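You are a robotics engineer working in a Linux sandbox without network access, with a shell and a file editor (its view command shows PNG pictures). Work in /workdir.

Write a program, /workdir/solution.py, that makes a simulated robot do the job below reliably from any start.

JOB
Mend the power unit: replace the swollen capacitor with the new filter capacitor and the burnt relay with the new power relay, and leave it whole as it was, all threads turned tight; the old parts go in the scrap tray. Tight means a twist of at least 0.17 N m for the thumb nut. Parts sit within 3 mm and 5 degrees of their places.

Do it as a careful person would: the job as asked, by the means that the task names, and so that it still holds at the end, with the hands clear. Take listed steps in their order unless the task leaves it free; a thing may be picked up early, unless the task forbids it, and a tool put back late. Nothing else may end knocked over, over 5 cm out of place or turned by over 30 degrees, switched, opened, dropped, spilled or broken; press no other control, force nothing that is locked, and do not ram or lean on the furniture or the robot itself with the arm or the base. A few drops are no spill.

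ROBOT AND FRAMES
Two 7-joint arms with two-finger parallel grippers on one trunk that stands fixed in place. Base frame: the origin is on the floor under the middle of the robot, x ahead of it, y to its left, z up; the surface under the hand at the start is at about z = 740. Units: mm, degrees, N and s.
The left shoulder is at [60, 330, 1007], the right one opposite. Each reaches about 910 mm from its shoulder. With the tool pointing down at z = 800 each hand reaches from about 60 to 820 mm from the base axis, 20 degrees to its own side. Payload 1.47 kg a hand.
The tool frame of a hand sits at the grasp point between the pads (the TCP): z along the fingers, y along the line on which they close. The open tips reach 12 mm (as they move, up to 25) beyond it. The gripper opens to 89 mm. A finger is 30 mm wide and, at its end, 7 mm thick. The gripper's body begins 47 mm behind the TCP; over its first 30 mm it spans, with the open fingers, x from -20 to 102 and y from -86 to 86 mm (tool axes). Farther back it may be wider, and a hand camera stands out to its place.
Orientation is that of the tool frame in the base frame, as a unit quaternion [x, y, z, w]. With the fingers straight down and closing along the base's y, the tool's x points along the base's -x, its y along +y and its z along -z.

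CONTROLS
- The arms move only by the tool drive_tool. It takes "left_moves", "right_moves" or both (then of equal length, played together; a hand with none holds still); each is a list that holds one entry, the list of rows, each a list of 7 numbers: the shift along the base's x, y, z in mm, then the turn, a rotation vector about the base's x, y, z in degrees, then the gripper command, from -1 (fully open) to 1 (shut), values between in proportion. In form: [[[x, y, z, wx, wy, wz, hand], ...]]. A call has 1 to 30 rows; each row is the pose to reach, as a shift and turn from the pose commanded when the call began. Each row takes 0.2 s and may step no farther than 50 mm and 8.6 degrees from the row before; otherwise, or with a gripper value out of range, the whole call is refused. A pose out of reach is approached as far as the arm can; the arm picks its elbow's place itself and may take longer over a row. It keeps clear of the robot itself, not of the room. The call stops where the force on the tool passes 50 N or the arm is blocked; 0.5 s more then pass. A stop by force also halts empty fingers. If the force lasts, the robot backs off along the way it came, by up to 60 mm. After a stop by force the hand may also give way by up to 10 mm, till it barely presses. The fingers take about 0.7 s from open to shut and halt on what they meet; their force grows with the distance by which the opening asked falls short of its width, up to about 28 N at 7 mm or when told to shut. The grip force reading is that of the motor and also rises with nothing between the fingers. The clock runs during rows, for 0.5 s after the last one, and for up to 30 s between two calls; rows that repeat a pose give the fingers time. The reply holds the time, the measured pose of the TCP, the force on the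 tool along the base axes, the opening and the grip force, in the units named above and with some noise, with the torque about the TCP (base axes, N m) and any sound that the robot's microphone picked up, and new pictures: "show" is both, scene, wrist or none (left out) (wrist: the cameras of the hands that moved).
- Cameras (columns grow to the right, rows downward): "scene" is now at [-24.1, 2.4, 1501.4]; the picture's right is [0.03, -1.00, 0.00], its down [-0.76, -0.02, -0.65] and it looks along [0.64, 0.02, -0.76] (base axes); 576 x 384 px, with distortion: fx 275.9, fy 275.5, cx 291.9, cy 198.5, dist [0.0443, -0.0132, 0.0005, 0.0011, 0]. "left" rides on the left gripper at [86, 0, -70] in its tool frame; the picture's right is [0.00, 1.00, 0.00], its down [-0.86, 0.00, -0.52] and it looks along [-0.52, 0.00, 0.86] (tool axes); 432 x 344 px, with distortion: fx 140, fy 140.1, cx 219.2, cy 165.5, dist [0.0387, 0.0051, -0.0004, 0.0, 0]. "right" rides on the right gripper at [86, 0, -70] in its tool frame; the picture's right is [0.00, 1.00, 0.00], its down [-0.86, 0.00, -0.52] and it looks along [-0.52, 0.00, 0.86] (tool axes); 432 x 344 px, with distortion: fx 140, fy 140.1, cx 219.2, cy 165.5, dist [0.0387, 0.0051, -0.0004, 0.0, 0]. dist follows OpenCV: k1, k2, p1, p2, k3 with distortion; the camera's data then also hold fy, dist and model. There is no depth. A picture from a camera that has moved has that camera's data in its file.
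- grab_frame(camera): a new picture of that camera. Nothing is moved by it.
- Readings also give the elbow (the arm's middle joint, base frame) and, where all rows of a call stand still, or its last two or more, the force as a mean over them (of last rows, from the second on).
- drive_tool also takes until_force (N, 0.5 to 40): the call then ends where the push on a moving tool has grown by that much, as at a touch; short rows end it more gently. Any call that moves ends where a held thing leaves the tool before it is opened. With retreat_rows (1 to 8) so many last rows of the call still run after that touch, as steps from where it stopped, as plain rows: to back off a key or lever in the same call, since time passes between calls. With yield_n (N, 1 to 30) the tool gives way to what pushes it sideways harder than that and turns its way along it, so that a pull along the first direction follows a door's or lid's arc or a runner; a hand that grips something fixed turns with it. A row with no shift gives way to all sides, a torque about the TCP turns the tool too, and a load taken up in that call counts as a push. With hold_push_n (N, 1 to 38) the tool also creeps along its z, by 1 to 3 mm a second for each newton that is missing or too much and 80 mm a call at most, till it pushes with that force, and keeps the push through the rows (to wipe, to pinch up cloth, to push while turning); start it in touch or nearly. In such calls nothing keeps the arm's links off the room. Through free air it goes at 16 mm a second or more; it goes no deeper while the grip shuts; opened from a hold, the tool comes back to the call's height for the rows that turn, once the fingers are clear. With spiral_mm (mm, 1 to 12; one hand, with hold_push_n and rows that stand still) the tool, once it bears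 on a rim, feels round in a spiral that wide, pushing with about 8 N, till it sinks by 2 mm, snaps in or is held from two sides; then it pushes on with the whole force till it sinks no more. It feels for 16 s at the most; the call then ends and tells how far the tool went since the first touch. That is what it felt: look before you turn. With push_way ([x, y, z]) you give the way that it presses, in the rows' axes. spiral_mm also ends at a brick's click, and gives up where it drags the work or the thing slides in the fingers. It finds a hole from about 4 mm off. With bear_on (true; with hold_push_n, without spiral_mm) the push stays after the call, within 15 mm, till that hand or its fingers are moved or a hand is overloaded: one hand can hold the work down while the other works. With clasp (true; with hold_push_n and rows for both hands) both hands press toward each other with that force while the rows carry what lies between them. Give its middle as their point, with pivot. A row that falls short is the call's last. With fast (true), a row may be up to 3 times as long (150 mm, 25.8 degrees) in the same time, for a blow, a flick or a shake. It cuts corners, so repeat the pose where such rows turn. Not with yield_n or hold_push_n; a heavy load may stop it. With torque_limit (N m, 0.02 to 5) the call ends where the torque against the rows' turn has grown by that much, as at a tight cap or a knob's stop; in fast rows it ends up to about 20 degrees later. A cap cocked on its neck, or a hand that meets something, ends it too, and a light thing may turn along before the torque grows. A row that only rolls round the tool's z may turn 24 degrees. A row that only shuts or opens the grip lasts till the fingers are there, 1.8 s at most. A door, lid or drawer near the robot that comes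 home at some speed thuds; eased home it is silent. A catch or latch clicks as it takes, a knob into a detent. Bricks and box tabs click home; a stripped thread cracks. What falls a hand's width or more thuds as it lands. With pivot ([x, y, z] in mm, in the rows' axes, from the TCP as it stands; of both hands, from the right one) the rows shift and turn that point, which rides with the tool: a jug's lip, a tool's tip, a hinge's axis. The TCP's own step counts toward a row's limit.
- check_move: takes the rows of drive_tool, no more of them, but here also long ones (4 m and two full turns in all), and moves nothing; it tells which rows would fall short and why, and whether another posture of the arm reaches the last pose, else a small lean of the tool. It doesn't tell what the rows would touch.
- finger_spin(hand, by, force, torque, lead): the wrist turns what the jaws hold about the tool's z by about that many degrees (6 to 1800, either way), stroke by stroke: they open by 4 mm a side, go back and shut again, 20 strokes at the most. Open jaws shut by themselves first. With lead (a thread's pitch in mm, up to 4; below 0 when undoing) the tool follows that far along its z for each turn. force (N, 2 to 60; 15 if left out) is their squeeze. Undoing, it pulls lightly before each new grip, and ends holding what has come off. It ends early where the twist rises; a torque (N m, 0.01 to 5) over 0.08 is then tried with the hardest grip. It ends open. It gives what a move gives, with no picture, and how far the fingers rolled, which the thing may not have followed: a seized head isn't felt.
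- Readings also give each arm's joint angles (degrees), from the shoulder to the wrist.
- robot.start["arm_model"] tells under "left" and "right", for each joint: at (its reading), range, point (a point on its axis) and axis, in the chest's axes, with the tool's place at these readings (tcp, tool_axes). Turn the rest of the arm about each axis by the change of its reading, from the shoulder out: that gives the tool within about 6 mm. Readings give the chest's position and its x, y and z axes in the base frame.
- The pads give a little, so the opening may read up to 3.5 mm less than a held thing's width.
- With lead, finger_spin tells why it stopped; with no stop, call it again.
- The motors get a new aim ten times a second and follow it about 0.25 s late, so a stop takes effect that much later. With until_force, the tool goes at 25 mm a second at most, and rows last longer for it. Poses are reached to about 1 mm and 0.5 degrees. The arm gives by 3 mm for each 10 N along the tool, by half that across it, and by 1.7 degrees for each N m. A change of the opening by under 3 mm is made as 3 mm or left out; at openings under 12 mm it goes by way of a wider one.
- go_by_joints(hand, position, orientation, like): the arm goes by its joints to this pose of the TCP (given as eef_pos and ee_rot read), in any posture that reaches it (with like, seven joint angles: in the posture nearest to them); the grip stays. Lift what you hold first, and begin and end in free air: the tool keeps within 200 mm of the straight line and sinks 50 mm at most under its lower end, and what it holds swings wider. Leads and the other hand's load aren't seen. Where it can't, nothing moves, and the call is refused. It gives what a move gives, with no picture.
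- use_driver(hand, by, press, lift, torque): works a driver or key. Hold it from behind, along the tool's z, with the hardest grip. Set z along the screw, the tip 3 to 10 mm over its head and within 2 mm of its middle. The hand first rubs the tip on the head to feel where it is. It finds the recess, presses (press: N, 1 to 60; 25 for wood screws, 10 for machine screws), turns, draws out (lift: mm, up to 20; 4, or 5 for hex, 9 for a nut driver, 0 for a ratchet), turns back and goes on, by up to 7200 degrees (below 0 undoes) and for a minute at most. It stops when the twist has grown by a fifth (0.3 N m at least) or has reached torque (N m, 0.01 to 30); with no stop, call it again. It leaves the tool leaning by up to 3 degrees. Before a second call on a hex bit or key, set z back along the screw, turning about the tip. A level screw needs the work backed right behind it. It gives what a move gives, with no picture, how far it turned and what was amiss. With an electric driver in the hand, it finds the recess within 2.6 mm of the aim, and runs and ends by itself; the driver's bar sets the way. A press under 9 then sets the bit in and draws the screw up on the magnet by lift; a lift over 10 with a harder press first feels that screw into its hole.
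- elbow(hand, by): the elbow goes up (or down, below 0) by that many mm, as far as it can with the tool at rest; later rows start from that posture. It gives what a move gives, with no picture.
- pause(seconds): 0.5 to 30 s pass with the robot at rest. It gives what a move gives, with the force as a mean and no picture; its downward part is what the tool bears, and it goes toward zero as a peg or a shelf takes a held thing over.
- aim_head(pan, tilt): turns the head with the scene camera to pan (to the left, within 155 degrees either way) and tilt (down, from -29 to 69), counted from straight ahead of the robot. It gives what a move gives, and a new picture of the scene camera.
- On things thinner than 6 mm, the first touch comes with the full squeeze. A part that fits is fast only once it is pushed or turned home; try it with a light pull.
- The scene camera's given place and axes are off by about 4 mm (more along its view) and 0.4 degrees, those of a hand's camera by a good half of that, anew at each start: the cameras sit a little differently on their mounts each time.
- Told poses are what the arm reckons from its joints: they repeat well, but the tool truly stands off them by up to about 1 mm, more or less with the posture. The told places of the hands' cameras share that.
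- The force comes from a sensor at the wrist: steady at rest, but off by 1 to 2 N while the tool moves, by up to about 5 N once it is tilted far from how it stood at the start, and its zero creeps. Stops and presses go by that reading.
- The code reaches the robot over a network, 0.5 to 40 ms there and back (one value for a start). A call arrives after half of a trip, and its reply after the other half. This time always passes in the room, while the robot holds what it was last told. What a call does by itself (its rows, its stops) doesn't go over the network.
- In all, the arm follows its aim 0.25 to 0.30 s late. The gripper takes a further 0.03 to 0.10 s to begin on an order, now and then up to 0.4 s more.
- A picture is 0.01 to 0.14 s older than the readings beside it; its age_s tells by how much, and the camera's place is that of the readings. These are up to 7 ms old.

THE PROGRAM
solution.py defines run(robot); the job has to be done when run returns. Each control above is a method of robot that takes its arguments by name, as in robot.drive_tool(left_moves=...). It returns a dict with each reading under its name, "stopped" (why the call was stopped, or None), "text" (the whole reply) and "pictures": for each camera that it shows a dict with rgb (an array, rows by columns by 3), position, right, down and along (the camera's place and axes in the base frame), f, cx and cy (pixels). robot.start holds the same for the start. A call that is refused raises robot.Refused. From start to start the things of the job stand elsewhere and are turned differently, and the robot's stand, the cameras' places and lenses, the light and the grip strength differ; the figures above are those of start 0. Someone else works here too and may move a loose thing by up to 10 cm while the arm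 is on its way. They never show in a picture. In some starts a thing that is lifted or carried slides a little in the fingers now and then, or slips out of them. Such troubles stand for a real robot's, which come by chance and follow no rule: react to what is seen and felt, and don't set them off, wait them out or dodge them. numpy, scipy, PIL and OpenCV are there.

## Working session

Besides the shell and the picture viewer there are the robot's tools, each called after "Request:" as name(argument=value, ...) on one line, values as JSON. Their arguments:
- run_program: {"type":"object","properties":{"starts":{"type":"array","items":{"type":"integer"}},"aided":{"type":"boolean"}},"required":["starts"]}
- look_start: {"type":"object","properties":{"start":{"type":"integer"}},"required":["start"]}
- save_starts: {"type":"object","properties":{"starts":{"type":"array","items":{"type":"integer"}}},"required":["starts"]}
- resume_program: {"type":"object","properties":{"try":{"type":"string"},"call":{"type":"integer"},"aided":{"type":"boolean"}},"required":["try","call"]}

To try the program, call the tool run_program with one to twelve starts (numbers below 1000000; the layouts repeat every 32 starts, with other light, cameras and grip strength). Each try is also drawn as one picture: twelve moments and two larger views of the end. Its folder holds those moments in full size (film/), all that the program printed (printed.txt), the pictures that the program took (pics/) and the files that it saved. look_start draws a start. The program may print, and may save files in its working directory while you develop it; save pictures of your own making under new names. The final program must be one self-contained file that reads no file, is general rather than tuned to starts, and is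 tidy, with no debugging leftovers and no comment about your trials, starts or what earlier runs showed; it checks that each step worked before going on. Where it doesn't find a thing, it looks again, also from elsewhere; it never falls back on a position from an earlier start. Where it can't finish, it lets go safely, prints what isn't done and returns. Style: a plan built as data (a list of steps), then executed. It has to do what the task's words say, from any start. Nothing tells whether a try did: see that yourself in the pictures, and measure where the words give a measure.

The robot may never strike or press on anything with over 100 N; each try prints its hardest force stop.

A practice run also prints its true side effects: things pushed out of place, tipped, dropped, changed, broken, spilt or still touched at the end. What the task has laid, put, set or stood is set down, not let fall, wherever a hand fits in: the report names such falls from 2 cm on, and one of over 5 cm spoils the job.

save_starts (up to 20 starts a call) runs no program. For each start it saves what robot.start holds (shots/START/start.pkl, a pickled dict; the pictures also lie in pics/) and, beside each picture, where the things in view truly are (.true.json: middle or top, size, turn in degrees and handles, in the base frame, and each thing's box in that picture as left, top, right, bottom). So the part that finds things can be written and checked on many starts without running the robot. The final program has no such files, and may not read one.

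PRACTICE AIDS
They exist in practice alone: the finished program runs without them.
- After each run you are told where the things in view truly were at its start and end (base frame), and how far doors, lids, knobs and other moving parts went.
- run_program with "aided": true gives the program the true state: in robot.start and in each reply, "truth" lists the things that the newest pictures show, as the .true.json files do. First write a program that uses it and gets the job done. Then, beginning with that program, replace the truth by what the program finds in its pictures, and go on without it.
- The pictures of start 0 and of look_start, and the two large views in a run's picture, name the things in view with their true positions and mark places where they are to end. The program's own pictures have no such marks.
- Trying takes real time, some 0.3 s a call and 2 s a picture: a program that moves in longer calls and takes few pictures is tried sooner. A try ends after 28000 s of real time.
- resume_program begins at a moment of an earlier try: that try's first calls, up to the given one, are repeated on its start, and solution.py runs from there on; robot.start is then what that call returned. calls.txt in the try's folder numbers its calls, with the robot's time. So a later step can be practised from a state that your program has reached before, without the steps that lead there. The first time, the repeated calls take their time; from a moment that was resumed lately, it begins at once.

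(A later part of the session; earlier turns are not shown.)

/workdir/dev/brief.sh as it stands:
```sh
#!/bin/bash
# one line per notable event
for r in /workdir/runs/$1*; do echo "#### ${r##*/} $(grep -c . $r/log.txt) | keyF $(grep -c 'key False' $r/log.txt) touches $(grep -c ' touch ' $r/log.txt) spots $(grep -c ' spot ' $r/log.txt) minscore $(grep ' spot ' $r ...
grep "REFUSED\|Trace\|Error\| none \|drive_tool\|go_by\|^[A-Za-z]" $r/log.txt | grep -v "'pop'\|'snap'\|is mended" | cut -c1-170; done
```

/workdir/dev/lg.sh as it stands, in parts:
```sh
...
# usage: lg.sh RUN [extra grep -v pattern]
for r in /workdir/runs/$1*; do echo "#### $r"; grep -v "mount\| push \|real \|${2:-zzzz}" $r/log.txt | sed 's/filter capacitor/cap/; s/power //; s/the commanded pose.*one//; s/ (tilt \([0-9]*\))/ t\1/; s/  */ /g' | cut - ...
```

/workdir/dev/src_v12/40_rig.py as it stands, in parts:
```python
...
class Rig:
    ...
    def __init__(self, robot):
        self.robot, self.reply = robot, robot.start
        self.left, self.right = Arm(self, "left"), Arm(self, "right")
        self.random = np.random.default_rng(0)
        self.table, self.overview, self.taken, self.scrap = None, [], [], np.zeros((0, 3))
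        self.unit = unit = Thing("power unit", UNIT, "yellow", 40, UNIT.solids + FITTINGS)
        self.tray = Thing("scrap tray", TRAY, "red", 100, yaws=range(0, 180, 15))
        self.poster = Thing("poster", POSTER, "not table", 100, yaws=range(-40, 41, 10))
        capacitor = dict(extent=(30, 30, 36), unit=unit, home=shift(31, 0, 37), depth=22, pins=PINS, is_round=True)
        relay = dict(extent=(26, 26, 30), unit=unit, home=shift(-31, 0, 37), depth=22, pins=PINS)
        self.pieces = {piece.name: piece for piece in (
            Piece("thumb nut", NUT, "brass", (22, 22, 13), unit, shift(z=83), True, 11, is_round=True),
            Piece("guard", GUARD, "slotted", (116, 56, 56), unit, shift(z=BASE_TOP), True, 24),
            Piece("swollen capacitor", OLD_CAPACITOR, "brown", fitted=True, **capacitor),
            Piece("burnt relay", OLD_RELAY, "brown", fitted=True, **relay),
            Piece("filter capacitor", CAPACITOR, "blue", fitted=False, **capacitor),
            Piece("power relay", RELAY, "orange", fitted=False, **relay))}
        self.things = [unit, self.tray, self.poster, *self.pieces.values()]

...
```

```bash
cd /workdir; awk '/== plug in the filter/,/== pull the burnt/' runs/064_start426/log.txt | grep -v "mount\| push " | sed 's/filter capacitor/cap/; s/the commanded pose.*one//; s/  */ /g' | cut -c1-170 | head -90
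```

```text
== plug in the cap [88 298s]
[99 316s] v8 spot cap at [652.8 205. 756.3] yaw -13.0 tilt 90 [1.18, 1.16, 1.16] 1.1s
 traced at [652.9 205.1 756.4] yaw -12.9 tilt 90
[105 328s] v9 spot cap at [710.8 209.2 755.3] yaw 2.1 tilt 90 [1.42, 1.39, 1.35] 1.1s
 traced at [710.9 209.5 755.3] yaw 2.3 tilt 90
[108 335s] v10 spot cap at [711.9 208.8 754.2] yaw 0.5 tilt 90 [1.44, 1.4, 1.4] 1.0s
 traced at [712.1 208.8 753.9] yaw 0.7 tilt 89
[112 341s] v11 spot cap at [712.5 208.4 754.3] yaw 2.0 tilt 89 [1.16, 1.12, 1.09] 1.0s
 traced at [712.4 208.7 754.2] yaw 1.8 tilt 89
[116 348s] shut left 30.0 grip 25.5 [ 0.4 0.7 -0.3]
[119 350s] v12 held cap moved [ 0.9 0. -0.6] [-0. -0.3 -0. ] ERR
 pick left ('move', array([-11.8, 14.3, 2.4]))
[120 354s] drive_tool {} stopped in row 13 (left hand): the held thing left the tool; z 807.1 w 0.0
plug in the cap: the filter capacitor slipped out of the left hand
[127 362s] v13 spot cap at [624.9 241. 762.2] yaw 38.2 tilt 180 [1.59, 1.58, 1.58] 1.1s
[130 364s] v14 spot cap at [625. 241.5 761.7] yaw 27.2 tilt 180 [1.57, 1.57, 1.52] 1.6s
 traced at [624.9 241.6 761.7] yaw 27.3 tilt 179
[135 371s] v15 spot cap at [624.9 241.1 761.7] yaw 33.3 tilt 179 [1.52, 1.52, 1.51] 1.8s
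 traced at [625. 241.3 761.6] yaw 33.5 tilt 179
[139 379s] shut left 29.6 grip 25.7 [ 0.6 0.3 -0.1]
[142 381s] v16 held cap moved [ 0.1 -0. 0.6] [-0. 1.5 -0. ] ERR
 pick left ('tip', array([ 1. , 36.3, 3.4]))
 carried in 8 calls: least x over edge 85, top 52
 feel set_down short 18.3
[160 403s] v17 spot cap at [521.6 261.1 760. ] yaw -178.8 tilt 98 [1.2, 1.19, 1.18] 1.3s
 traced at [521.5 261.2 759.6] yaw -178.7 tilt 94
[166 411s] v18 spot cap at [519.6 260.3 754.7] yaw -179.9 tilt 90 [1.37, 1.36, 1.3] 1.3s
 traced at [519.5 260.6 754.5] yaw -179.7 tilt 89
[169 414s] v19 spot cap at [519.7 260.4 754.2] yaw -179.9 tilt 90 [1.41, 1.4, 1.4] 1.3s
 traced at [519.6 260.4 754.1] yaw -180.0 tilt 88
[173 422s] shut left 29.2 grip 26.0 [-0.1 0.5 -0.4]
[174 423s] drive_tool {} stopped in row 3 (left hand): the held thing left the tool; z 792.1 w 0.0
plug in the cap: the filter capacitor slipped out of the left hand
[181 430s] v20 spot cap at [546.3 262.8 761.6] yaw -101.7 tilt 180 [1.73, 1.73, 1.72] 1.0s
[184 433s] v21 spot cap at [546.2 263.2 761.6] yaw -254.2 tilt 180 [1.61, 1.61, 1.61] 1.2s
 traced at [546.3 263.2 761.4] yaw -254.1 tilt 180
[189 439s] v22 spot cap at [546.1 262.8 761.4] yaw 67.4 tilt 180 [1.71, 1.71, 1.63] 1.6s
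 traced at [546.1 262.9 761.5] yaw 67.5 tilt 179
[192 443s] v23 spot cap at [547.4 263.2 760.9] yaw -75.1 tilt 180 [1.79, 1.77, 1.76] 1.7s
 traced at [546.4 263. 761.5] yaw -75.1 tilt 179
[196 450s] shut left 30.0 grip 25.4 [ 0.9 0.4 -0.4]
[199 452s] v24 held cap moved [-0.4 0. 1. ] [ 0. 1.3 -0. ] ERR
 pick left ('tip', array([ 4.5, 36. , 14.5]))
 carried in 2 calls: least x over edge 100, top 47
 feel set_down short 14.8
[212 474s] v25 spot cap at [543.4 258.4 755.6] yaw 26.8 tilt 82 [1.55, 1.5, 1.49] 1.4s
 traced at [543.6 258.3 755.2] yaw 26.8 tilt 84
[216 479s] v26 spot cap at [536.9 254.6 755.1] yaw -150.9 tilt 90 [1.4, 1.4, 1.38] 1.2s
 traced at [536.6 254.5 754.6] yaw -150.9 tilt 90
[219 486s] v27 spot cap at [537. 254.5 754.4] yaw -151.5 tilt 90 [1.61, 1.6, 1.6] 1.3s
 traced at [536.5 254.5 754.1] yaw -151.4 tilt 89
[223 493s] shut left 29.6 grip 26.0 [-0.3 0.3 0.1]
[226 495s] v28 held cap moved [-0.3 0. 0.1] [ 0. 2.1 -0. ] ERR
 pick left ('use', array([ 0.3, 1.3, 28.6]))
[228 505s] drive_tool {} stopped in row 12 (left hand): the held thing left the tool; z 807.7 w 0.0
 carried in 2 calls: least x over edge 176, top 48
plug in the cap: the filter capacitor slipped out of the left hand
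[235 515s] v29 spot cap at [547. 234.9 754.6] yaw -3.7 tilt 90 [1.61, 1.61, 1.46] 0.9s
[238 518s] v30 spot cap at [539.7 234.9 754.4] yaw 176.8 tilt 90 [1.63, 1.62, 1.62] 1.2s
 traced at [539.7 235. 754.6] yaw 176.9 tilt 90
[245 530s] v31 spot cap at [538.7 235. 754.5] yaw 176.0 tilt 90 [1.35, 1.34, 1.33] 1.2s
 traced at [539.5 235.2 753.5] yaw 175.8 tilt 88
[249 537s] shut left 29.6 grip 25.8 [0.1 0. 0. ]
[252 539s] v32 held cap moved [-0.2 0. -0.9] [-0. 2.7 -0. ] ERR
 pick left ('use', array([-0.1, 2.1, -4.2]))
[256 547s] v33 held cap moved [-0.5 -0.1 0.3] [ 0. -0.3 0. ] ERR
 key False 0.0
[259 552s] v34 held cap moved [ 1.9 0.1 -1.3] [-0. 0.6 0. ] ERR
 key False 0.0
[262 557s] v35 held cap moved [ 0.5 -0.1 -1.3] [ 0. -1.9 0. ] ERR
 key False 0.0
[266 564s] v36 held cap moved [ 1.7 -0. -1.7] [-0. -0.8 -0. ] ERR
 key False 0.0
[269 567s] v37 held cap moved [ 1.3 -0.2 -1.8] [ 0. -1.7 0.1] ERR
 key False 0.0
[273 574s] v38 held cap moved [ 1.7 -0.3 -1.8] [-0. -1. -0.] ERR
 key True 0.8
[279 580s] v39 held cap moved [ 1.5 -0.2 -1. ] [-0. -0.1 0. ] ERR
[283 586s] shut right 30.0 grip 26.0 [0.4 1.1 0.8]
 carried in 8 calls: least x over edge 119, top 110
[302 608s] v40 held cap moved [0.1 0. 0.3] [-0. 0.6 0. ] ERR
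[302 608s] v40 spot power unit at [664.2 78.9 784.9] yaw -91.3 tilt 0 [1.15, 1.15, 1.14] 0.3s
 sockets [0. 0. 0.]
 [305 613s] touch [ 0. 0. 10.] xyh [0.2 0.4 7.9] rot [-0.1 -0.2 10. ] F [0.5 0.2 0.3] T [-30. -50. -10.] []
 [306 618s] sweep -20 -> -11.2 xyh [-0.3 0.3 7.3] rot [ 0.2 -0.2 -11.2] F [0.5 0.2 2.1] T [ 10. -30. 80.] []
 [307 620s] sweep 20 -> -4.7 xyh [-0.2 0.5 6.8] rot [ 0.3 0. -4.7] F [0.4 0.5 1.3] T [ 10. -50. -80.] []
[321 636s] drive_tool {'heard': 'snap'} None z 820.4 w 29.6
 [322 638s] let go xyh [-0.3 0.6 -0.2] rot [ 0.7 -0.8 -7.8] F [ 1. 1. -2.6] T [-20. -40. 0.] []
 real 387s
== pull the burnt relay [325 642s]
```

```bash
cd /workdir; for s in 424 425; do echo "### $s"; awk '/== plug in the filter/,/== pull the burnt/' runs/064_start$s/log.txt | grep -v "mount\| push " | sed 's/filter capacitor/cap/; s/the commanded pose.*one//; s/  */ /g' | cut -c1-150 | head -48; done
```

```text
### 424
== plug in the cap [86 298s]
[95 314s] v8 spot cap at [541.2 106.9 755.1] yaw -28.9 tilt 90 [0.97, 0.95, 0.9] 1.1s
 traced at [541.5 106.9 755.3] yaw -28.9 tilt 90
[99 322s] v9 spot cap at [542.7 106.6 754.5] yaw -28.0 tilt 90 [1.2, 1.19, 1.17] 1.2s
 traced at [542.6 106.6 754.4] yaw -28.2 tilt 90
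[103 330s] shut left 0.0 grip 20.8 [ 0.4 0.7 -0.1]
plug in the cap: the left hand missed the filter capacitor
[110 337s] v10 spot cap at [572.2 42.9 755. ] yaw 85.5 tilt 90 [1.7, 1.68, 1.55] 1.2s
 traced at [572.2 42.8 755. ] yaw 85.4 tilt 90
 pick left None
[121 354s] v11 spot cap at [571.7 40.4 755.1] yaw 84.5 tilt 90 [1.77, 1.77, 1.77] 1.0s
 traced at [572.2 42.3 755.1] yaw 85.1 tilt 89
 pick right None
[124 361s] shut left 0.0 grip 20.9 [ 0.7 0.9 -0.2]
 feel drag_clear short 9.2
[135 378s] v12 spot cap at [555.6 42.5 754.9] yaw -93.7 tilt 90 [1.62, 1.62, 1.62] 1.1s
 traced at [555.6 42.5 754.9] yaw -93.8 tilt 90
[139 385s] v13 spot cap at [555.2 42.7 754.3] yaw -94.0 tilt 90 [1.54, 1.53, 1.53] 1.1s
 traced at [555.1 42.8 753.7] yaw -94.3 tilt 89
[143 392s] shut left 29.1 grip 27.0 [ 0.4 0.6 -0.2]
[146 394s] v14 held cap moved [-0.2 -0. -0.1] [-0. 1.9 0. ] ERR
 pick left ('use', array([ 0.6, 0.6, 85.7]))
 carried in 2 calls: least x over edge 120, top 107
[151 406s] v15 held cap moved [ 0.1 -0. 0. ] [-0. -1. -0.] ERR
 key False 0.0
[158 414s] v16 held cap moved [ 0. 0.4 -0.1] [-0. -0.4 0. ] ERR
 key True 41.0
[162 421s] v17 held cap moved [0.1 0.5 0.7] [-0. 1.6 -0. ] ERR
[166 426s] shut right 30.1 grip 26.7 [-0.9 -0.2 -0.3]
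 carried in 8 calls: least x over edge 119, top 104
[185 449s] v18 held cap moved [ 0.5 -0. 1.1] [-0. -0.1 0. ] ERR
[185 449s] v18 spot power unit at [667.1 78. 785.2] yaw -90.6 tilt 0 [1.06, 1.05, 1.05] 0.3s
 sockets [0. 0. 0.]
 [188 454s] touch [ 0. 0. 10.] xyh [0.4 0.5 6.2] rot [ 0.1 -0.2 10.1] F [0.1 0.1 0.7] T [ 20. -40. 0.] []
 [190 460s] sweep -20 -> None xyh [-0. 1.2 6.3] rot [ 0.1 0.1 -19.7] F [-0.5 0.4 3.4] T [ 80. -30. 40.] []
 [192 468s] sweep 20 -> None xyh [0.7 1.3 6.3] rot [ 0.3 0. 19.9] F [-0.1 0.3 3.9] T [100. -70. 0.] []
 [194 471s] touch [ 2. 0. 10.] xyh [2.4 0. 6.2] rot [ 0.3 -0.2 10.3] F [-0.2 -0.4 0.8] T [ 50. -20. 10.] []
 [196 477s] sweep -20 -> None xyh [1.8 1.2 6.2] rot [ 0.1 -0.2 -20.1] F [-1.6 -0.3 4.7] T [50. 60. 30.] []
 [198 485s] sweep 20 -> None xyh [3.3 0.9 6.2] rot [ 0.1 -0.1 19.8] F [-0.7 -0.6 4. ] T [ 10. 30. -10.] []
 [200 487s] touch [-2. 0. 10.] xyh [-2. 0.1 6. ] rot [ 0.1 -0.2 10.1] F [ 0. -0. 0.8] T [30. 0. 0.] []
 [201 490s] sweep -20 -> -2.9 xyh [-1.3 0.1 4.6] rot [ 0.2 -0.1 -2.9] F [ 0.6 -0.4 1.8] T [ 0. -20. 70.] []
 [202 492s] sweep 20 -> 1.4 xyh [-1.3 0.3 4.6] rot [ 0.2 -0.5 1.4] F [ 0. -0.2 1.6] T [ 40. -30. -50.] []
[216 508s] drive_tool {'heard': 'snap'} None z 819.7 w 30.1
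 [217 510s] let go xyh [-2. -0.3 -1.9] rot [ 0.6 -1.2 -0.3] F [ 0.9 0.9 -2.3] T [ 30. -80. -20.] []
 real 226s
== pull the burnt relay [220 514s]
### 425
== plug in the cap [83 304s]
[93 322s] v8 spot cap at [555.8 460.7 754.8] yaw -168.0 tilt 90 [1.37, 1.37, 1.37] 1.1s
 traced at [555.7 460.8 754.7] yaw -168.1 tilt 90
[100 334s] v9 spot cap at [555.8 460.5 754.5] yaw -168.5 tilt 90 [1.6, 1.59, 1.59] 1.2s
 traced at [555.6 460.7 754.7] yaw -168.6 tilt 91
[104 341s] shut left 29.7 grip 27.7 [0.1 0.3 0.9]
[107 343s] v10 held cap moved [0.1 0. 0.5] [-0. -0.2 -0. ] ERR
 pick left ('use', array([ 1.1, 11.3, 11.3]))
[108 348s] drive_tool {} stopped in row 8 (left hand): the held thing left the tool; z 801.3 w 0.0
plug in the cap: the filter capacitor slipped out of the left hand
[117 357s] v11 spot cap at [558.8 362.5 754.5] yaw -161.8 tilt 90 [1.57, 1.57, 1.56] 1.8s
[120 361s] v12 spot cap at [557.8 362.8 754.7] yaw -162.8 tilt 90 [1.52, 1.51, 1.51] 1.2s
 traced at [557.6 362.9 754.7] yaw -162.6 tilt 90
[124 365s] v13 spot cap at [558.3 363.2 754. ] yaw -164.4 tilt 90 [1.47, 1.47, 1.45] 1.3s
 traced at [558.1 362.8 753.6] yaw -164.3 tilt 88
[128 373s] shut left 29.0 grip 27.1 [-0.3 -0.1 0.6]
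[131 375s] v14 held cap moved [-0.4 0. -0.3] [0. 3.1 0. ] ERR
 pick left ('use', array([ 0.2, 1.8, 15.7]))
 carried in 2 calls: least x over edge 120, top 75
[136 385s] v15 held cap moved [-0.1 0. 0. ] [ 0. -0.5 0. ] ERR
 key False -0.0
[141 391s] v16 held cap moved [ 0.8 0.1 -0.7] [-0. -0.4 -0. ] ERR
 key True 77.0
[149 404s] v17 held cap moved [-0.7 0. 0.5] [ 0. 0.1 -0. ] ERR
plug in the cap: the right arm has no free way to [505. 100. 829.]
[156 414s] v18 held cap moved [0. 0. 0.] [ 0. -0.2 0. ] ERR
 key False 0.0
[159 420s] v19 held cap moved [ 1.6 0.1 -1.1] [0. 0.6 0. ] ERR
 key False 0.0
[162 425s] v20 held cap moved [ 0.6 0.1 -0.5] [-0. -0. 0.] ERR
 key False 0.0
[166 432s] v21 held cap moved [ 1.6 0.3 -1.1] [-0. 0.3 -0. ] ERR
 key False 0.0
[170 439s] v22 held cap moved [ 0.8 -0. -0.8] [-0. -0.3 0. ] ERR
 key False 0.0
[173 443s] v23 held cap moved [ 1. 0.1 -1. ] [ 0. -0.4 -0. ] ERR
 key False 0.0
[177 449s] v24 held cap moved [ 1.2 0. -1.2] [-0. -0.4 -0. ] ERR
 key True -0.4
[181 454s] v25 held cap moved [ 1.6 0.2 -1.3] [-0. 0. 0.] ERR
[185 460s] shut right 30.0 grip 27.3 [-0.7 1. -0.5]
 carried in 4 calls: least x over edge 80, top 124
[199 483s] v26 held cap moved [0.1 0. 0.3] [ 0. 0.1 -0. ] ERR
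[199 483s] v26 spot power unit at [665.2 128.9 784.8] yaw -90.8 tilt 0 [1.17, 1.16, 1.16] 0.3s
 sockets [0. 0. 0.]
 [202 487s] touch [ 0. 0. 10.] xyh [-0.8 -0.2 8.2] rot [ 0.1 -0.1 10. ] F [-0.6 0.5 -0.1] T [-10. -20. -30.] []
 [203 490s] sweep -20 -> 0.3 xyh [0.5 0.3 6.5] rot [ 0.1 -0.1 0.3] F [0.3 0.7 0.9] T [-40. 20. 50.] []
 [204 492s] sweep 20 -> 6.3 xyh [0.6 0.4 6.3] rot [ 0.3 -0.2 6.3] F [0.7 0.6 0.9] T [ -20. -60. -110.] []
```

Request:
run_program(starts=[427,428,429,430,431,432,433,434,435,436,437,438])

```text
start 427: the program ran to its end; ended at 853 s after 362 calls; force stops 0; side effects: none; picture: runs/065_start427/film.png
truly, at the start (base frame, mm): vented guard middle [665.0, 32.0, 795.0], turned -90.0 degrees; filter capacitor middle [484.0, 244.0, 755.0], turned 177.0 degrees; power relay middle [721.0, 230.0, 753.0], turned 51.0 degrees; thumb nut middle [665.0, 32.0, 829.0], turned -90.0 degrees; burnt relay middle [634.0, 32.0, 788.0], turned -90.0 degrees; psu scrap top [684.0, -99.0, 744.0], turned -12.0 degrees; spares holder middle [579.0, 257.0, 747.0], turned -84.0 degrees; scrap tray middle [684.0, -99.0, 751.0], turned -12.0 degrees; power unit middle [665.0, 80.0, 785.0], turned -90.0 degrees
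truly, at the end (base frame, mm): vented guard middle [662.0, 31.0, 795.0], turned -91.0 degrees; power relay middle [631.0, 32.0, 788.0], turned -91.0 degrees; thumb nut middle [662.0, 31.0, 829.0], turned -143.0 degrees; swollen capacitor middle [709.0, -103.0, 759.0], turned -104.0 degrees; burnt relay middle [670.0, -77.0, 761.0], turned -107.0 degrees; psu scrap top [684.0, -99.0, 744.0], turned -12.0 degrees; spares holder middle [579.0, 257.0, 747.0], turned -84.0 degrees; microfibre cloth middle [623.0, -512.0, 853.0], its own corners [[530.0, -415.0, 853.0], [524.0, -600.0, 853.0], [710.0, -607.0, 853.0], [716.0, -422.0, 853.0]], 100% lying open; power unit middle [663.0, 79.0, 785.0], turned -91.0 degrees; scrap tray middle [684.0, -99.0, 751.0], turned -12.0 degrees
The power unit is mended.

start 428: the program ran to its end; ended at 825 s after 370 calls; force stops 0; side effects: none; picture: runs/065_start428/film.png
truly, at the start (base frame, mm): vented guard middle [665.0, 32.0, 795.0], turned -90.0 degrees; filter capacitor middle [700.0, 331.0, 755.0], turned 11.0 degrees; power relay middle [539.0, 232.0, 753.0], turned 58.0 degrees; thumb nut middle [665.0, 32.0, 829.0], turned -90.0 degrees; burnt relay middle [634.0, 32.0, 788.0], turned -90.0 degrees; psu scrap top [667.0, -174.0, 744.0], turned -16.0 degrees; scrap tray middle [667.0, -174.0, 751.0], turned -16.0 degrees; power unit middle [665.0, 80.0, 785.0], turned -90.0 degrees; spares holder middle [658.0, 259.0, 747.0], turned -72.0 degrees
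truly, at the end (base frame, mm): vented guard middle [663.0, 30.0, 795.0], turned -91.0 degrees; filter capacitor middle [693.0, 30.0, 791.0], turned -91.0 degrees; power relay middle [632.0, 31.0, 788.0], turned -91.0 degrees; thumb nut middle [662.0, 31.0, 829.0], turned -153.0 degrees; swollen capacitor middle [694.0, -180.0, 759.0], turned -106.0 degrees; burnt relay middle [632.0, -165.0, 763.0], turned -105.0 degrees; psu scrap top [668.0, -174.0, 744.0], turned -16.0 degrees; microfibre cloth middle [623.0, -512.0, 853.0], its own corners [[530.0, -415.0, 853.0], [524.0, -600.0, 853.0], [710.0, -607.0, 853.0], [716.0, -422.0, 853.0]], 100% lying open; spares holder middle [658.0, 259.0, 747.0], turned -72.0 degrees; scrap tray middle [668.0, -174.0, 751.0], turned -16.0 degrees; power unit middle [663.0, 79.0, 785.0], turned -91.0 degrees
truly, parts that move: socket clamp turns from 0 (shut) to 105 (open) degrees: -0 at the start, -0 to -0 on the way, -0 at the end
The power unit is mended.

start 429: the program ran to its end; ended at 861 s after 370 calls; force stops 0; side effects: none; picture: runs/065_start429/film.png
truly, at the start (base frame, mm): vented guard middle [615.0, 82.0, 795.0], turned -90.0 degrees; filter capacitor middle [725.0, 274.0, 755.0], turned -3.0 degrees; power relay middle [446.0, 118.0, 753.0], turned -123.0 degrees; thumb nut middle [615.0, 82.0, 829.0], turned -90.0 degrees; burnt relay middle [584.0, 82.0, 788.0], turned -90.0 degrees; psu scrap top [551.0, -41.0, 744.0], turned -9.0 degrees; spares holder middle [492.0, 314.0, 747.0], turned -115.0 degrees; scrap tray middle [551.0, -41.0, 751.0], turned -9.0 degrees; power unit middle [615.0, 130.0, 785.0], turned -90.0 degrees; microfibre cloth middle [573.0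, -462.0, 853.0], its own corners [[480.0, -364.0, 853.0], [474.0, -550.0, 853.0], [660.0, -557.0, 853.0], [666.0, -371.0, 853.0]], 100% lying open
truly, at the end (base frame, mm): vented guard middle [613.0, 80.0, 795.0], turned -91.0 degrees; filter capacitor middle [643.0, 80.0, 791.0], turned -91.0 degrees; power relay middle [581.0, 81.0, 788.0], turned -91.0 degrees; thumb nut middle [612.0, 81.0, 829.0], turned 79.0 degrees; swollen capacitor middle [579.0, -47.0, 759.0], turned -100.0 degrees; burnt relay middle [515.0, -34.0, 763.0], turned -99.0 degrees; psu scrap top [551.0, -41.0, 744.0], turned -9.0 degrees; spares holder middle [492.0, 314.0, 747.0], turned -115.0 degrees; microfibre cloth middle [573.0, -462.0, 853.0], its own corners [[480.0, -364.0, 853.0], [474.0, -550.0, 853.0], [660.0, -557.0, 853.0], [666.0, -371.0, 853.0]], 100% lying open; scrap tray middle [551.0, -41.0, 751.0], turned -9.0 degrees; power unit middle [613.0, 129.0, 785.0], turned -91.0 degrees
The power unit is mended.

start 430: the program ran to its end; ended at 982 s after 463 calls; force stops 0; side effects: none; picture: runs/065_start430/film.png
truly, at the start (base frame, mm): vented guard middle [665.0, 82.0, 795.0], turned -90.0 degrees; filter capacitor middle [626.0, 407.0, 755.0], turned -47.0 degrees; power relay middle [770.0, 262.0, 753.0], turned -54.0 degrees; thumb nut middle [665.0, 82.0, 829.0], turned -90.0 degrees; psu scrap top [672.0, -65.0, 744.0], turned 28.0 degrees; spares holder middle [630.0, 288.0, 747.0], turned -91.0 degrees; power unit middle [665.0, 130.0, 785.0], turned -90.0 degrees
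truly, at the end (base frame, mm): vented guard middle [660.0, 82.0, 795.0], turned -94.0 degrees; power relay middle [629.0, 84.0, 788.0], turned -94.0 degrees; thumb nut middle [660.0, 82.0, 829.0], turned -153.0 degrees; swollen capacitor middle [697.0, -50.0, 759.0], turned -62.0 degrees; burnt relay middle [642.0, -71.0, 757.0], turned -30.0 degrees; psu scrap top [673.0, -64.0, 744.0], turned 28.0 degrees; microfibre cloth middle [623.0, -462.0, 853.0], its own corners [[530.0, -365.0, 853.0], [524.0, -550.0, 853.0], [710.0, -557.0, 853.0], [716.0, -372.0, 853.0]], 100% lying open; spares holder middle [625.0, 273.0, 747.0], turned -82.0 degrees; power unit middle [663.0, 130.0, 785.0], turned -94.0 degrees; scrap tray middle [673.0, -64.0, 751.0], turned 28.0 degrees
truly, parts that move: socket clamp turns from 0 (shut) to 105 (open) degrees: -0 at the start, -0 to -0 on the way, -0 at the end
plug in the filter capacitor: the filter capacitor has swung round between the fingers
put the guard back: the guard won't go down over its pegs
The power unit is mended.

start 431: the program ran to its end; ended at 838 s after 353 calls; force stops 0; side effects: none; picture: runs/065_start431/film.png
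truly, at the start (base frame, mm): vented guard middle [665.0, 32.0, 795.0], turned -90.0 degrees; filter capacitor middle [537.0, 242.0, 755.0], turned 115.0 degrees; power relay middle [746.0, 214.0, 755.0], turned -50.0 degrees; thumb nut middle [665.0, 32.0, 829.0], turned -90.0 degrees; burnt relay middle [634.0, 32.0, 788.0], turned -90.0 degrees; psu scrap top [675.0, -131.0, 744.0], turned -32.0 degrees; power unit middle [665.0, 80.0, 785.0], turned -90.0 degrees; spares holder middle [752.0, 269.0, 747.0], turned -84.0 degrees
truly, at the end (base frame, mm): vented guard middle [662.0, 29.0, 795.0], turned -91.0 degrees; filter capacitor middle [692.0, 29.0, 791.0], turned -91.0 degrees; power relay middle [631.0, 31.0, 788.0], turned -91.0 degrees; thumb nut middle [661.0, 30.0, 829.0], turned -115.0 degrees; swollen capacitor middle [701.0, -151.0, 759.0], turned -122.0 degrees; burnt relay middle [658.0, -121.0, 757.0], turned -123.0 degrees; psu scrap top [676.0, -131.0, 744.0], turned -32.0 degrees; microfibre cloth middle [623.0, -512.0, 853.0], its own corners [[530.0, -415.0, 853.0], [524.0, -600.0, 853.0], [710.0, -607.0, 853.0], [716.0, -422.0, 853.0]], 100% lying open; power unit middle [662.0, 78.0, 785.0], turned -91.0 degrees; scrap tray middle [676.0, -131.0, 751.0], turned -32.0 degrees; spares holder middle [752.0, 269.0, 747.0], turned -84.0 degrees
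The power unit is mended.

start 432: the program ran to its end; ended at 863 s after 368 calls; force stops 0; side effects: none; picture: runs/065_start432/film.png
truly, at the start (base frame, mm): vented guard middle [665.0, 32.0, 795.0], turned -90.0 degrees; filter capacitor middle [526.0, 148.0, 755.0], turned -153.0 degrees; power relay middle [626.0, 234.0, 756.0], turned -82.0 degrees; thumb nut middle [665.0, 32.0, 829.0], turned -90.0 degrees; burnt relay middle [634.0, 32.0, 788.0], turned -90.0 degrees; psu scrap top [577.0, -110.0, 744.0], turned 16.0 degrees; spares holder middle [675.0, 287.0, 747.0], turned -82.0 degrees; scrap tray middle [577.0, -110.0, 751.0], turned 16.0 degrees; power unit middle [665.0, 80.0, 785.0], turned -90.0 degrees
truly, at the end (base frame, mm): vented guard middle [662.0, 30.0, 795.0], turned -92.0 degrees; power relay middle [631.0, 31.0, 788.0], turned -91.0 degrees; thumb nut middle [662.0, 30.0, 829.0], turned -134.0 degrees; swollen capacitor middle [609.0, -134.0, 759.0], turned 107.0 degrees; burnt relay middle [550.0, -138.0, 763.0], turned -74.0 degrees; psu scrap top [578.0, -110.0, 744.0], turned 16.0 degrees; microfibre cloth middle [623.0, -512.0, 853.0], its own corners [[530.0, -415.0, 853.0], [524.0, -600.0, 853.0], [710.0, -607.0, 853.0], [716.0, -422.0, 853.0]], 100% lying open; scrap tray middle [578.0, -110.0, 751.0], turned 16.0 degrees; spares holder middle [675.0, 287.0, 747.0], turned -82.0 degrees; power unit middle [663.0, 78.0, 785.0], turned -91.0 degrees
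The power unit is mended.

start 433: the program ran to its end; ended at 859 s after 376 calls; force stops 0; side effects: none; picture: runs/065_start433/film.png
truly, at the start (base frame, mm): vented guard middle [615.0, 82.0, 795.0], turned -90.0 degrees; filter capacitor middle [487.0, 102.0, 755.0], turned -160.0 degrees; power relay middle [737.0, 202.0, 753.0], turned -106.0 degrees; thumb nut middle [615.0, 82.0, 829.0], turned -90.0 degrees; burnt relay middle [584.0, 82.0, 788.0], turned -90.0 degrees; psu scrap top [631.0, -105.0, 744.0], turned -7.0 degrees; scrap tray middle [631.0, -105.0, 751.0], turned -7.0 degrees; power unit middle [615.0, 130.0, 785.0], turned -90.0 degrees
truly, at the end (base frame, mm): vented guard middle [613.0, 80.0, 795.0], turned -91.0 degrees; power relay middle [582.0, 81.0, 788.0], turned -91.0 degrees; thumb nut middle [613.0, 81.0, 829.0], turned 59.0 degrees; swollen capacitor middle [612.0, -101.0, 759.0], turned -99.0 degrees; burnt relay middle [662.0, -107.0, 763.0], turned -98.0 degrees; psu scrap top [632.0, -105.0, 744.0], turned -7.0 degrees; microfibre cloth middle [573.0, -462.0, 853.0], its own corners [[480.0, -365.0, 853.0], [474.0, -550.0, 853.0], [660.0, -557.0, 853.0], [666.0, -372.0, 853.0]], 100% lying open; power unit middle [614.0, 129.0, 785.0], turned -91.0 degrees; scrap tray middle [632.0, -105.0, 751.0], turned -7.0 degrees; spares holder middle [667.0, 340.0, 747.0], turned -101.0 degrees
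truly, parts that move: socket clamp turns from 0 (shut) to 105 (open) degrees: -0 at the start, -0 to -0 on the way, -0 at the end
The power unit is mended.

start 434: the program ran to its end; ended at 966 s after 453 calls; force stops 0; side effects: none; picture: runs/065_start434/film.png
truly, at the start (base frame, mm): vented guard middle [615.0, 32.0, 795.0], turned -90.0 degrees; filter capacitor middle [609.0, 268.0, 755.0], turned -92.0 degrees; power relay middle [756.0, 254.0, 753.0], turned 59.0 degrees; thumb nut middle [615.0, 32.0, 829.0], turned -90.0 degrees; swollen capacitor middle [646.0, 32.0, 791.0], turned -90.0 degrees; burnt relay middle [584.0, 32.0, 788.0], turned -90.0 degrees; psu scrap top [614.0, -141.0, 744.0], turned 21.0 degrees; spares holder middle [533.0, 238.0, 747.0], turned -85.0 degrees; power unit middle [615.0, 80.0, 785.0], turned -90.0 degrees; scrap tray middle [614.0, -141.0, 751.0], turned 21.0 degrees; microfibre cloth middle [573.0, -512.0, 853.0], its own corners [[480.0, -415.0, 853.0], [474.0, -600.0, 853.0], [660.0, -607.0, 853.0], [666.0, -422.0, 853.0]], 100% lying open
truly, at the end (base frame, mm): vented guard middle [612.0, 31.0, 795.0], turned -91.0 degrees; power relay middle [581.0, 31.0, 788.0], turned -91.0 degrees; thumb nut middle [612.0, 30.0, 829.0], turned -113.0 degrees; swollen capacitor middle [639.0, -132.0, 759.0], turned -69.0 degrees; burnt relay middle [585.0, -164.0, 763.0], turned -82.0 degrees; psu scrap top [614.0, -141.0, 744.0], turned 21.0 degrees; spares holder middle [536.0, 244.0, 747.0], turned -80.0 degrees; microfibre cloth middle [573.0, -512.0, 853.0], its own corners [[480.0, -415.0, 853.0], [474.0, -600.0, 853.0], [660.0, -607.0, 853.0], [666.0, -422.0, 853.0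]], 100% lying open; scrap tray middle [614.0, -141.0, 751.0], turned 21.0 degrees; power unit middle [613.0, 78.0, 785.0], turned -91.0 degrees
plug in the filter capacitor: the filter capacitor slipped out of the left hand
plug in the filter capacitor: the filter capacitor has swung round between the fingers
The power unit is mended.

start 435: the program ran to its end; ended at 847 s after 379 calls; force stops 0; side effects: none; picture: runs/065_start435/film.png
truly, at the start (base frame, mm): vented guard middle [615.0, 82.0, 795.0], turned -90.0 degrees; filter capacitor middle [483.0, 162.0, 755.0], turned 15.0 degrees; power relay middle [479.0, 73.0, 753.0], turned -54.0 degrees; thumb nut middle [615.0, 82.0, 829.0], turned -90.0 degrees; burnt relay middle [584.0, 82.0, 788.0], turned -90.0 degrees; psu scrap top [543.0, -73.0, 744.0], turned 30.0 degrees; scrap tray middle [543.0, -73.0, 751.0], turned 30.0 degrees; power unit middle [615.0, 130.0, 785.0], turned -90.0 degrees; microfibre cloth middle [573.0, -462.0, 853.0], its own corners [[480.0, -365.0, 853.0], [474.0, -550.0, 853.0], [660.0, -557.0, 853.0], [666.0, -372.0, 853.0]], 100% lying open; spares holder middle [673.0, 331.0, 747.0], turned -101.0 degrees
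truly, at the end (base frame, mm): vented guard middle [612.0, 80.0, 795.0], turned -91.0 degrees; power relay middle [581.0, 81.0, 788.0], turned -91.0 degrees; thumb nut middle [612.0, 80.0, 829.0], turned 50.0 degrees; swollen capacitor middle [582.0, -85.0, 759.0], turned 122.0 degrees; burnt relay middle [514.0, -94.0, 763.0], turned -54.0 degrees; psu scrap top [544.0, -73.0, 744.0], turned 30.0 degrees; microfibre cloth middle [573.0, -462.0, 853.0], its own corners [[480.0, -365.0, 853.0], [474.0, -550.0, 853.0], [660.0, -557.0, 853.0], [666.0, -372.0, 853.0]], 100% lying open; scrap tray middle [544.0, -73.0, 751.0], turned 30.0 degrees; power unit middle [613.0, 128.0, 785.0], turned -91.0 degrees; spares holder middle [673.0, 331.0, 747.0], turned -101.0 degrees
The power unit is mended.

start 436: the program ran to its end; ended at 874 s after 391 calls; force stops 0; side effects: none; picture: runs/065_start436/film.png
truly, at the start (base frame, mm): vented guard middle [615.0, 82.0, 795.0], turned -90.0 degrees; filter capacitor middle [498.0, 284.0, 755.0], turned -60.0 degrees; power relay middle [656.0, 314.0, 753.0], turned -39.0 degrees; thumb nut middle [615.0, 82.0, 829.0], turned -90.0 degrees; burnt relay middle [584.0, 82.0, 788.0], turned -90.0 degrees; psu scrap top [574.0, -127.0, 744.0], turned 7.0 degrees; spares holder middle [527.0, 345.0, 747.0], turned -108.0 degrees; power unit middle [615.0, 130.0, 785.0], turned -90.0 degrees; scrap tray middle [574.0, -127.0, 751.0], turned 7.0 degrees
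truly, at the end (base frame, mm): vented guard middle [612.0, 80.0, 795.0], turned -91.0 degrees; power relay middle [581.0, 81.0, 789.0], turned -91.0 degrees; thumb nut middle [612.0, 80.0, 829.0], turned 52.0 degrees; swollen capacitor middle [600.0, -122.0, 759.0], turned -83.0 degrees; burnt relay middle [540.0, -147.0, 763.0], turned -83.0 degrees; psu scrap top [575.0, -126.0, 744.0], turned 7.0 degrees; spares holder middle [534.0, 336.0, 747.0], turned -108.0 degrees; microfibre cloth middle [573.0, -462.0, 853.0], its own corners [[480.0, -365.0, 853.0], [474.0, -550.0, 853.0], [660.0, -557.0, 853.0], [666.0, -372.0, 853.0]], 100% lying open; scrap tray middle [575.0, -126.0, 751.0], turned 7.0 degrees; power unit middle [613.0, 128.0, 785.0], turned -91.0 degrees
put the guard back: the guard slipped out of the left hand
The power unit is mended.

start 437: the program ran to its end; ended at 861 s after 379 calls; force stops 0; side effects: none; picture: runs/065_start437/film.png
truly, at the start (base frame, mm): vented guard middle [615.0, 132.0, 795.0], turned -90.0 degrees; filter capacitor middle [722.0, 151.0, 755.0], turned 62.0 degrees; power relay middle [695.0, 351.0, 753.0], turned 91.0 degrees; thumb nut middle [615.0, 132.0, 829.0], turned -90.0 degrees; swollen capacitor middle [646.0, 132.0, 791.0], turned -90.0 degrees; burnt relay middle [584.0, 132.0, 788.0], turned -90.0 degrees; psu scrap top [637.0, -10.0, 744.0], turned 23.0 degrees; scrap tray middle [637.0, -10.0, 751.0], turned 23.0 degrees; spares holder middle [533.0, 391.0, 747.0], turned -56.0 degrees; microfibre cloth middle [573.0, -412.0, 853.0], its own corners [[480.0, -315.0, 853.0], [474.0, -500.0, 853.0], [660.0, -507.0, 853.0], [666.0, -322.0, 853.0]], 100% lying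 open; power unit middle [615.0, 180.0, 785.0], turned -90.0 degrees
truly, at the end (base frame, mm): vented guard middle [613.0, 131.0, 795.0], turned -91.0 degrees; power relay middle [582.0, 131.0, 788.0], turned -91.0 degrees; thumb nut middle [613.0, 131.0, 829.0], turned 34.0 degrees; swollen capacitor middle [671.0, 3.0, 759.0], turned -72.0 degrees; burnt relay middle [618.0, -12.0, 757.0], turned -72.0 degrees; psu scrap top [637.0, -9.0, 744.0], turned 23.0 degrees; spares holder middle [533.0, 391.0, 747.0], turned -56.0 degrees; microfibre cloth middle [573.0, -412.0, 853.0], its own corners [[480.0, -315.0, 853.0], [474.0, -500.0, 853.0], [660.0, -507.0, 853.0], [666.0, -322.0, 853.0]], 100% lying open; power unit middle [614.0, 179.0, 785.0], turned -91.0 degrees; scrap tray middle [637.0, -9.0, 751.0], turned 23.0 degrees
The power unit is mended.

start 438: the program ran to its end; ended at 821 s after 356 calls; force stops 0; side effects: none; picture: runs/065_start438/film.png
truly, at the start (base frame, mm): vented guard middle [665.0, 82.0, 795.0], turned -90.0 degrees; filter capacitor middle [755.0, 330.0, 755.0], turned 81.0 degrees; power relay middle [480.0, 213.0, 753.0], turned 73.0 degrees; thumb nut middle [665.0, 82.0, 829.0], turned -90.0 degrees; psu scrap top [722.0, -66.0, 744.0], turned -6.0 degrees; spares holder middle [649.0, 368.0, 747.0], turned -88.0 degrees; power unit middle [665.0, 130.0, 785.0], turned -90.0 degrees
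truly, at the end (base frame, mm): vented guard middle [663.0, 81.0, 795.0], turned -91.0 degrees; power relay middle [632.0, 81.0, 788.0], turned -91.0 degrees; thumb nut middle [663.0, 81.0, 829.0], turned -130.0 degrees; swollen capacitor middle [696.0, -63.0, 759.0], turned -95.0 degrees; burnt relay middle [758.0, -70.0, 763.0], turned -95.0 degrees; psu scrap top [722.0, -66.0, 744.0], turned -6.0 degrees; microfibre cloth middle [623.0, -462.0, 853.0], its own corners [[530.0, -364.0, 853.0], [524.0, -550.0, 853.0], [710.0, -557.0, 853.0], [716.0, -371.0, 853.0]], 100% lying open; spares holder middle [649.0, 368.0, 747.0], turned -88.0 degrees; power unit middle [663.0, 129.0, 785.0], turned -91.0 degrees; scrap tray middle [722.0, -66.0, 751.0], turned -6.0 degrees
The power unit is mended.
```

```bash
cd /workdir; dev/brief.sh 065 | cut -c1-200; for s in 430; do echo "### $s"; awk '/== plug in the filter/,/== pull the burnt/' runs/065_start$s/log.txt | grep -v "mount\| push " | sed 's/filter capacitor/cap/; s/the commanded pose.*one//; s/  */ /g' | cut -c1-150 | head -40;  awk '/== put the guard/,/== screw/' runs/065_start$s/log.txt | grep -v "mount\| push " | sed 's/filter capacitor/cap/; s/the commanded pose.*one//; s/  */ /g' | cut -c1-150 | head -60; done
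```

```text
#### 065_start427 166 | keyF 3 touches 6 spots 26 minscore 0.96 1.05  | left:use left:use left:use left:use 
#### 065_start428 161 | keyF 1 touches 6 spots 25 minscore 1.01 1.19  | left:use left:use left:use left:use 
#### 065_start429 172 | keyF 1 touches 6 spots 28 minscore 0.93 0.94  | left:move left:use left:use left:use left:use 
#### 065_start430 205 | keyF 1 touches 19 spots 31 minscore 0.82 0.9  | left:use left:tip left:use left:use left:use left:use 
plug in the filter capacitor: the filter capacitor has swung round between the fingers
put the guard back: the guard won't go down over its pegs
#### 065_start431 163 | keyF 1 touches 6 spots 26 minscore 0.97 1.14  | left:use left:use left:use left:use 
#### 065_start432 164 | keyF 1 touches 6 spots 26 minscore 0.97 1.11  | left:use left:use left:use left:use 
#### 065_start433 168 | keyF 3 touches 6 spots 25 minscore 0.82 1.16  | left:use left:use left:use left:use 
#### 065_start434 196 | keyF 2 touches 6 spots 36 minscore 1.0 1.13  | left:tip left:use left:use left:use left:use 
[117 330s] drive_tool {} stopped in row 4 (left hand): the held thing left the tool; the commanded pose is now the measured one z 806.5 w 0.0
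plug in the filter capacitor: the filter capacitor slipped out of the left hand
plug in the filter capacitor: the filter capacitor has swung round between the fingers
#### 065_start435 164 | keyF 1 touches 6 spots 26 minscore 0.7 1.03  | left:use left:use left:use left:use 
[10 13s] v2 spot power unit none [0.7, 0.35] 0.4s
#### 065_start436 171 | keyF 1 touches 6 spots 28 minscore 0.94 1.09  | left:use left:use left:use left:use left:use 
[296 581s] go_by_joints {} stopped (left hand): the held thing left the tool; the commanded pose is now the measured one z 820.6 w 0.0
put the guard back: the guard slipped out of the left hand
#### 065_start437 168 | keyF 1 touches 6 spots 29 minscore  0.34  | left:use left:use left:use left:use 
[10 13s] v2 spot filter capacitor none [0.34, 0.26, 0.24] 0.9s
[15 26s] v3 spot filter capacitor none [0.59, 0.58, 0.54] 0.9s
[21 38s] v4 spot filter capacitor none [] 0.0s
#### 065_start438 160 | keyF 1 touches 6 spots 26 minscore 1.0 1.08  | left:use left:use left:use left:use 
### 430
== plug in the cap [90 297s]
[94 304s] v8 spot cap at [620.4 413.5 754.5] yaw 131.9 tilt 90 [1.11, 1.1, 1.08] 1.2s
 traced at [620.5 413.7 754.6] yaw 132.0 tilt 90
[104 316s] v9 spot cap at [625.4 408. 755.1] yaw -47.1 tilt 90 [1.2, 1.2, 1.19] 1.3s
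 traced at [625.5 407.9 755.1] yaw -47.1 tilt 89
[108 324s] v10 spot cap at [625.9 406.9 754.8] yaw -46.9 tilt 90 [1.4, 1.4, 1.38] 1.2s
 traced at [626. 407.1 754.5] yaw -46.8 tilt 90
[112 331s] shut left 29.6 grip 26.4 [-0.5 -0.3 -0.1]
[115 332s] v11 held cap moved [-0.5 0. -0. ] [ 0. 1.2 -0. ] ERR
 pick left ('use', array([ 0.1, 0. , 133.2]))
 carried in 2 calls: least x over edge 120, top 75
plug in the cap: the filter capacitor has swung round between the fingers
 carried in 2 calls: least x over edge 85, top 45
 feel set_down short 14.8
[133 366s] v13 spot cap at [539.2 146.2 762. ] yaw 52.5 tilt 180 [1.46, 1.46, 0.97] 1.3s
 traced at [539.2 146.3 761.9] yaw 52.5 tilt 180
[137 374s] v14 spot cap at [538.3 146.5 761.9] yaw -36.7 tilt 180 [1.5, 1.48, 1.48] 1.3s
 traced at [539. 146.4 761.4] yaw -36.9 tilt 179
[141 381s] shut left 29.6 grip 26.6 [-0.2 -0.8 0.6]
[144 383s] v15 held cap moved [-0.3 0.1 0.6] [0. 1.2 0. ] ERR
 pick left ('tip', array([-2.2, 35.7, -6.6]))
 carried in 2 calls: least x over edge 85, top 50
 feel set_down short 15.0
[156 406s] v16 spot cap at [520.7 159.8 756.8] yaw 179.7 tilt 98 [1.07, 1.07, 1.05] 1.3s
 traced at [521.1 159.8 756.3] yaw 179.7 tilt 94
[161 414s] v17 spot cap at [520.1 160.1 755.7] yaw -179.9 tilt 94 [1.19, 1.16, 1.16] 1.2s
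 traced at [520.5 159.9 754.5] yaw 179.9 tilt 92
[165 421s] shut left 29.2 grip 25.9 [-0.4 -0.2 -0.1]
[168 423s] v18 held cap moved [-0.4 -0. -0.2] [ 0. -0.6 0. ] ERR
 pick left ('use', array([ 0. , -2.2, -0.1]))
 carried in 3 calls: least x over edge 120, top 75
[174 443s] v19 held cap moved [ 0.1 -0.1 -0.1] [ 0. -0.6 0. ] ERR
 key True 3.2
[179 452s] v20 held cap moved [-0.1 -0. -0.1] [ 0. -0.6 0. ] ERR
[183 458s] shut right 30.0 grip 25.6 [ 1.7 1.1 -0.7]
 carried in 8 calls: least x over edge 121, top 90
[201 477s] v21 held cap moved [0. 0. 0.2] [-0. 0.9 0. ] ERR
[201 477s] v21 spot power unit at [665.1 129.9 785. ] yaw -90.7 tilt 0 [1.2, 1.2, 1.19] 0.3s
 sockets [-0.1 0.2 0. ]
 [204 482s] touch [ 0. 0. 10.] xyh [0.7 0.2 9. ] rot [-0.1 -0.3 9.8] F [1.1 0.1 0.7] T [-60. 30. 10.] []
== put the guard back [332 652s]
[343 670s] v31 spot guard at [ 540.3 -109.5 767.5] yaw -134.9 tilt 0 [1.22, 1.22, 1.22] 2.8s
[347 676s] v32 spot guard at [ 540. -109.9 767.9] yaw -134.8 tilt 0 [1.32, 1.32, 1.31] 2.6s
[351 685s] shut left 55.9 grip 25.6 [-0.7 0. 0.2]
 pick left ('use', array([ 0. , -0.1, -44.8]))
 carried in 2 calls: least x over edge 224, top 135
[356 695s] v33 held guard moved [-0.1 0. 0.8] [-0. -0.1 0. ] ERR
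[356 695s] v33 spot power unit at [664.5 129.5 785. ] yaw -90.8 tilt 0 [1.24, 1.24, 1.24] 0.4s
[360 698s] v34 held guard moved [ 0. -0. -0.1] [-0. 0.1 0. ] ERR
 [364 704s] touch [0. 5. 0.] xyh [0.4 4.4 8.8] rot [-0. 0.1 -0.2] F [-1. 0.4 4. ] T [ 30. -70. -30.] []
 [367 708s] touch [0. 0. 0.] xyh [ 0.4 -0.1 5.8] rot [ 0.2 -0. -0.2] F [-0.6 0. 3.9] T [ 90. -90. 0.] []
 [370 712s] touch [0. 0. 1.5] xyh [ 0.4 -0.1 5.8] rot [ 0.2 -0.2 0.7] F [-1.1 0.2 3.9] T [ 150. -100. -360.] []
 [373 716s] touch [ 0. 0. -1.5] xyh [ 0.5 -0.1 5.8] rot [ 0.2 -0.2 -0.7] F [-1.9 -0. 3.9] T [ 60. 0. 850.] []
 [376 720s] touch [0. 0. 3.] xyh [ 1. -0.2 5.8] rot [ 0.2 -0.3 -0.3] F [-0.6 0.4 4. ] T [ 40. -240. -20.] []
 [379 724s] touch [ 0. 0. -3.] xyh [ 0.4 -0.1 5.6] rot [ 0.2 -0.2 -4. ] F [-2. -0.3 3.9] T [ 70. -10. 1400.] []
 [382 727s] touch [0. 0. 4.5] xyh [ 0.4 -0.1 5.7] rot [ 0.2 -0.2 -1.3] F [-1.3 0.2 4. ] T [ 0. -40. 200.] []
 [385 731s] touch [ 0. 0. -4.5] xyh [-0.4 0.2 5.6] rot [ 0.3 0.2 -8.1] F [-4.2 0.5 3.9] T [ 60. -30. 1340.] []
put the guard back: the guard won't go down over its pegs
[390 736s] v35 held guard moved [ 3.9 -0. 6.8] [0.1 0.2 0.1] ERR
[390 736s] v35 spot power unit at [663.2 129.8 785.4] yaw -93.9 tilt 0 [1.22, 1.21, 1.2] 0.5s
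[394 739s] v36 held guard moved [-0. 0. -0.1] [-0. -0.2 0. ] ERR
 [398 745s] touch [0. 5. 0.] xyh [1.2 5.3 9. ] rot [ 0.2 -0.3 -4.4] F [-1. 0.9 3.5] T [-80. 10. -10.] []
 [401 749s] touch [0. 0. 0.] xyh [0.6 0.2 6.2] rot [ 0.2 -0.1 -4.4] F [-0.6 0.8 3.8] T [-20. 120. -10.] []
 [404 753s] touch [0. 0. 1.5] xyh [0.5 0. 6.2] rot [ 0.2 -0.1 -2.9] F [-1. 0.7 3.8] T [-10. 50. 0.] []
 [407 757s] touch [ 0. 0. -1.5] xyh [0.4 0.3 6.2] rot [ 0.3 0. -5.8] F [-0.8 0.6 3.7] T [-30. 10. -10.] []
 [410 761s] touch [0. 0. 3.] xyh [ 0.6 -0.2 5. ] rot [ 0.2 -0.1 -1.6] F [-1.4 0.7 3.9] T [-20. 30. 160.] []
 [413 765s] touch [ 0. 0. -3.] xyh [0.7 0.4 5.9] rot [ 0.5 -0.2 -7.6] F [-0.6 0.1 4.1] T [110. 10. -10.] []
 [416 769s] touch [0. 0. 4.5] xyh [ 0.7 -0.1 -0.4] rot [ 0.3 -0.4 0.2] F [-2.1 1. 3.3] T [-90. -90. 40.] []
 [416 769s] let go xyh [ 0.7 -0.1 -0.4] rot [ 0.3 -0.4 0.2] F [-2.1 1. 3.3] T [-90. -90. 40.] []
 real 141s
== screw the thumb nut tight [419 772s]
```

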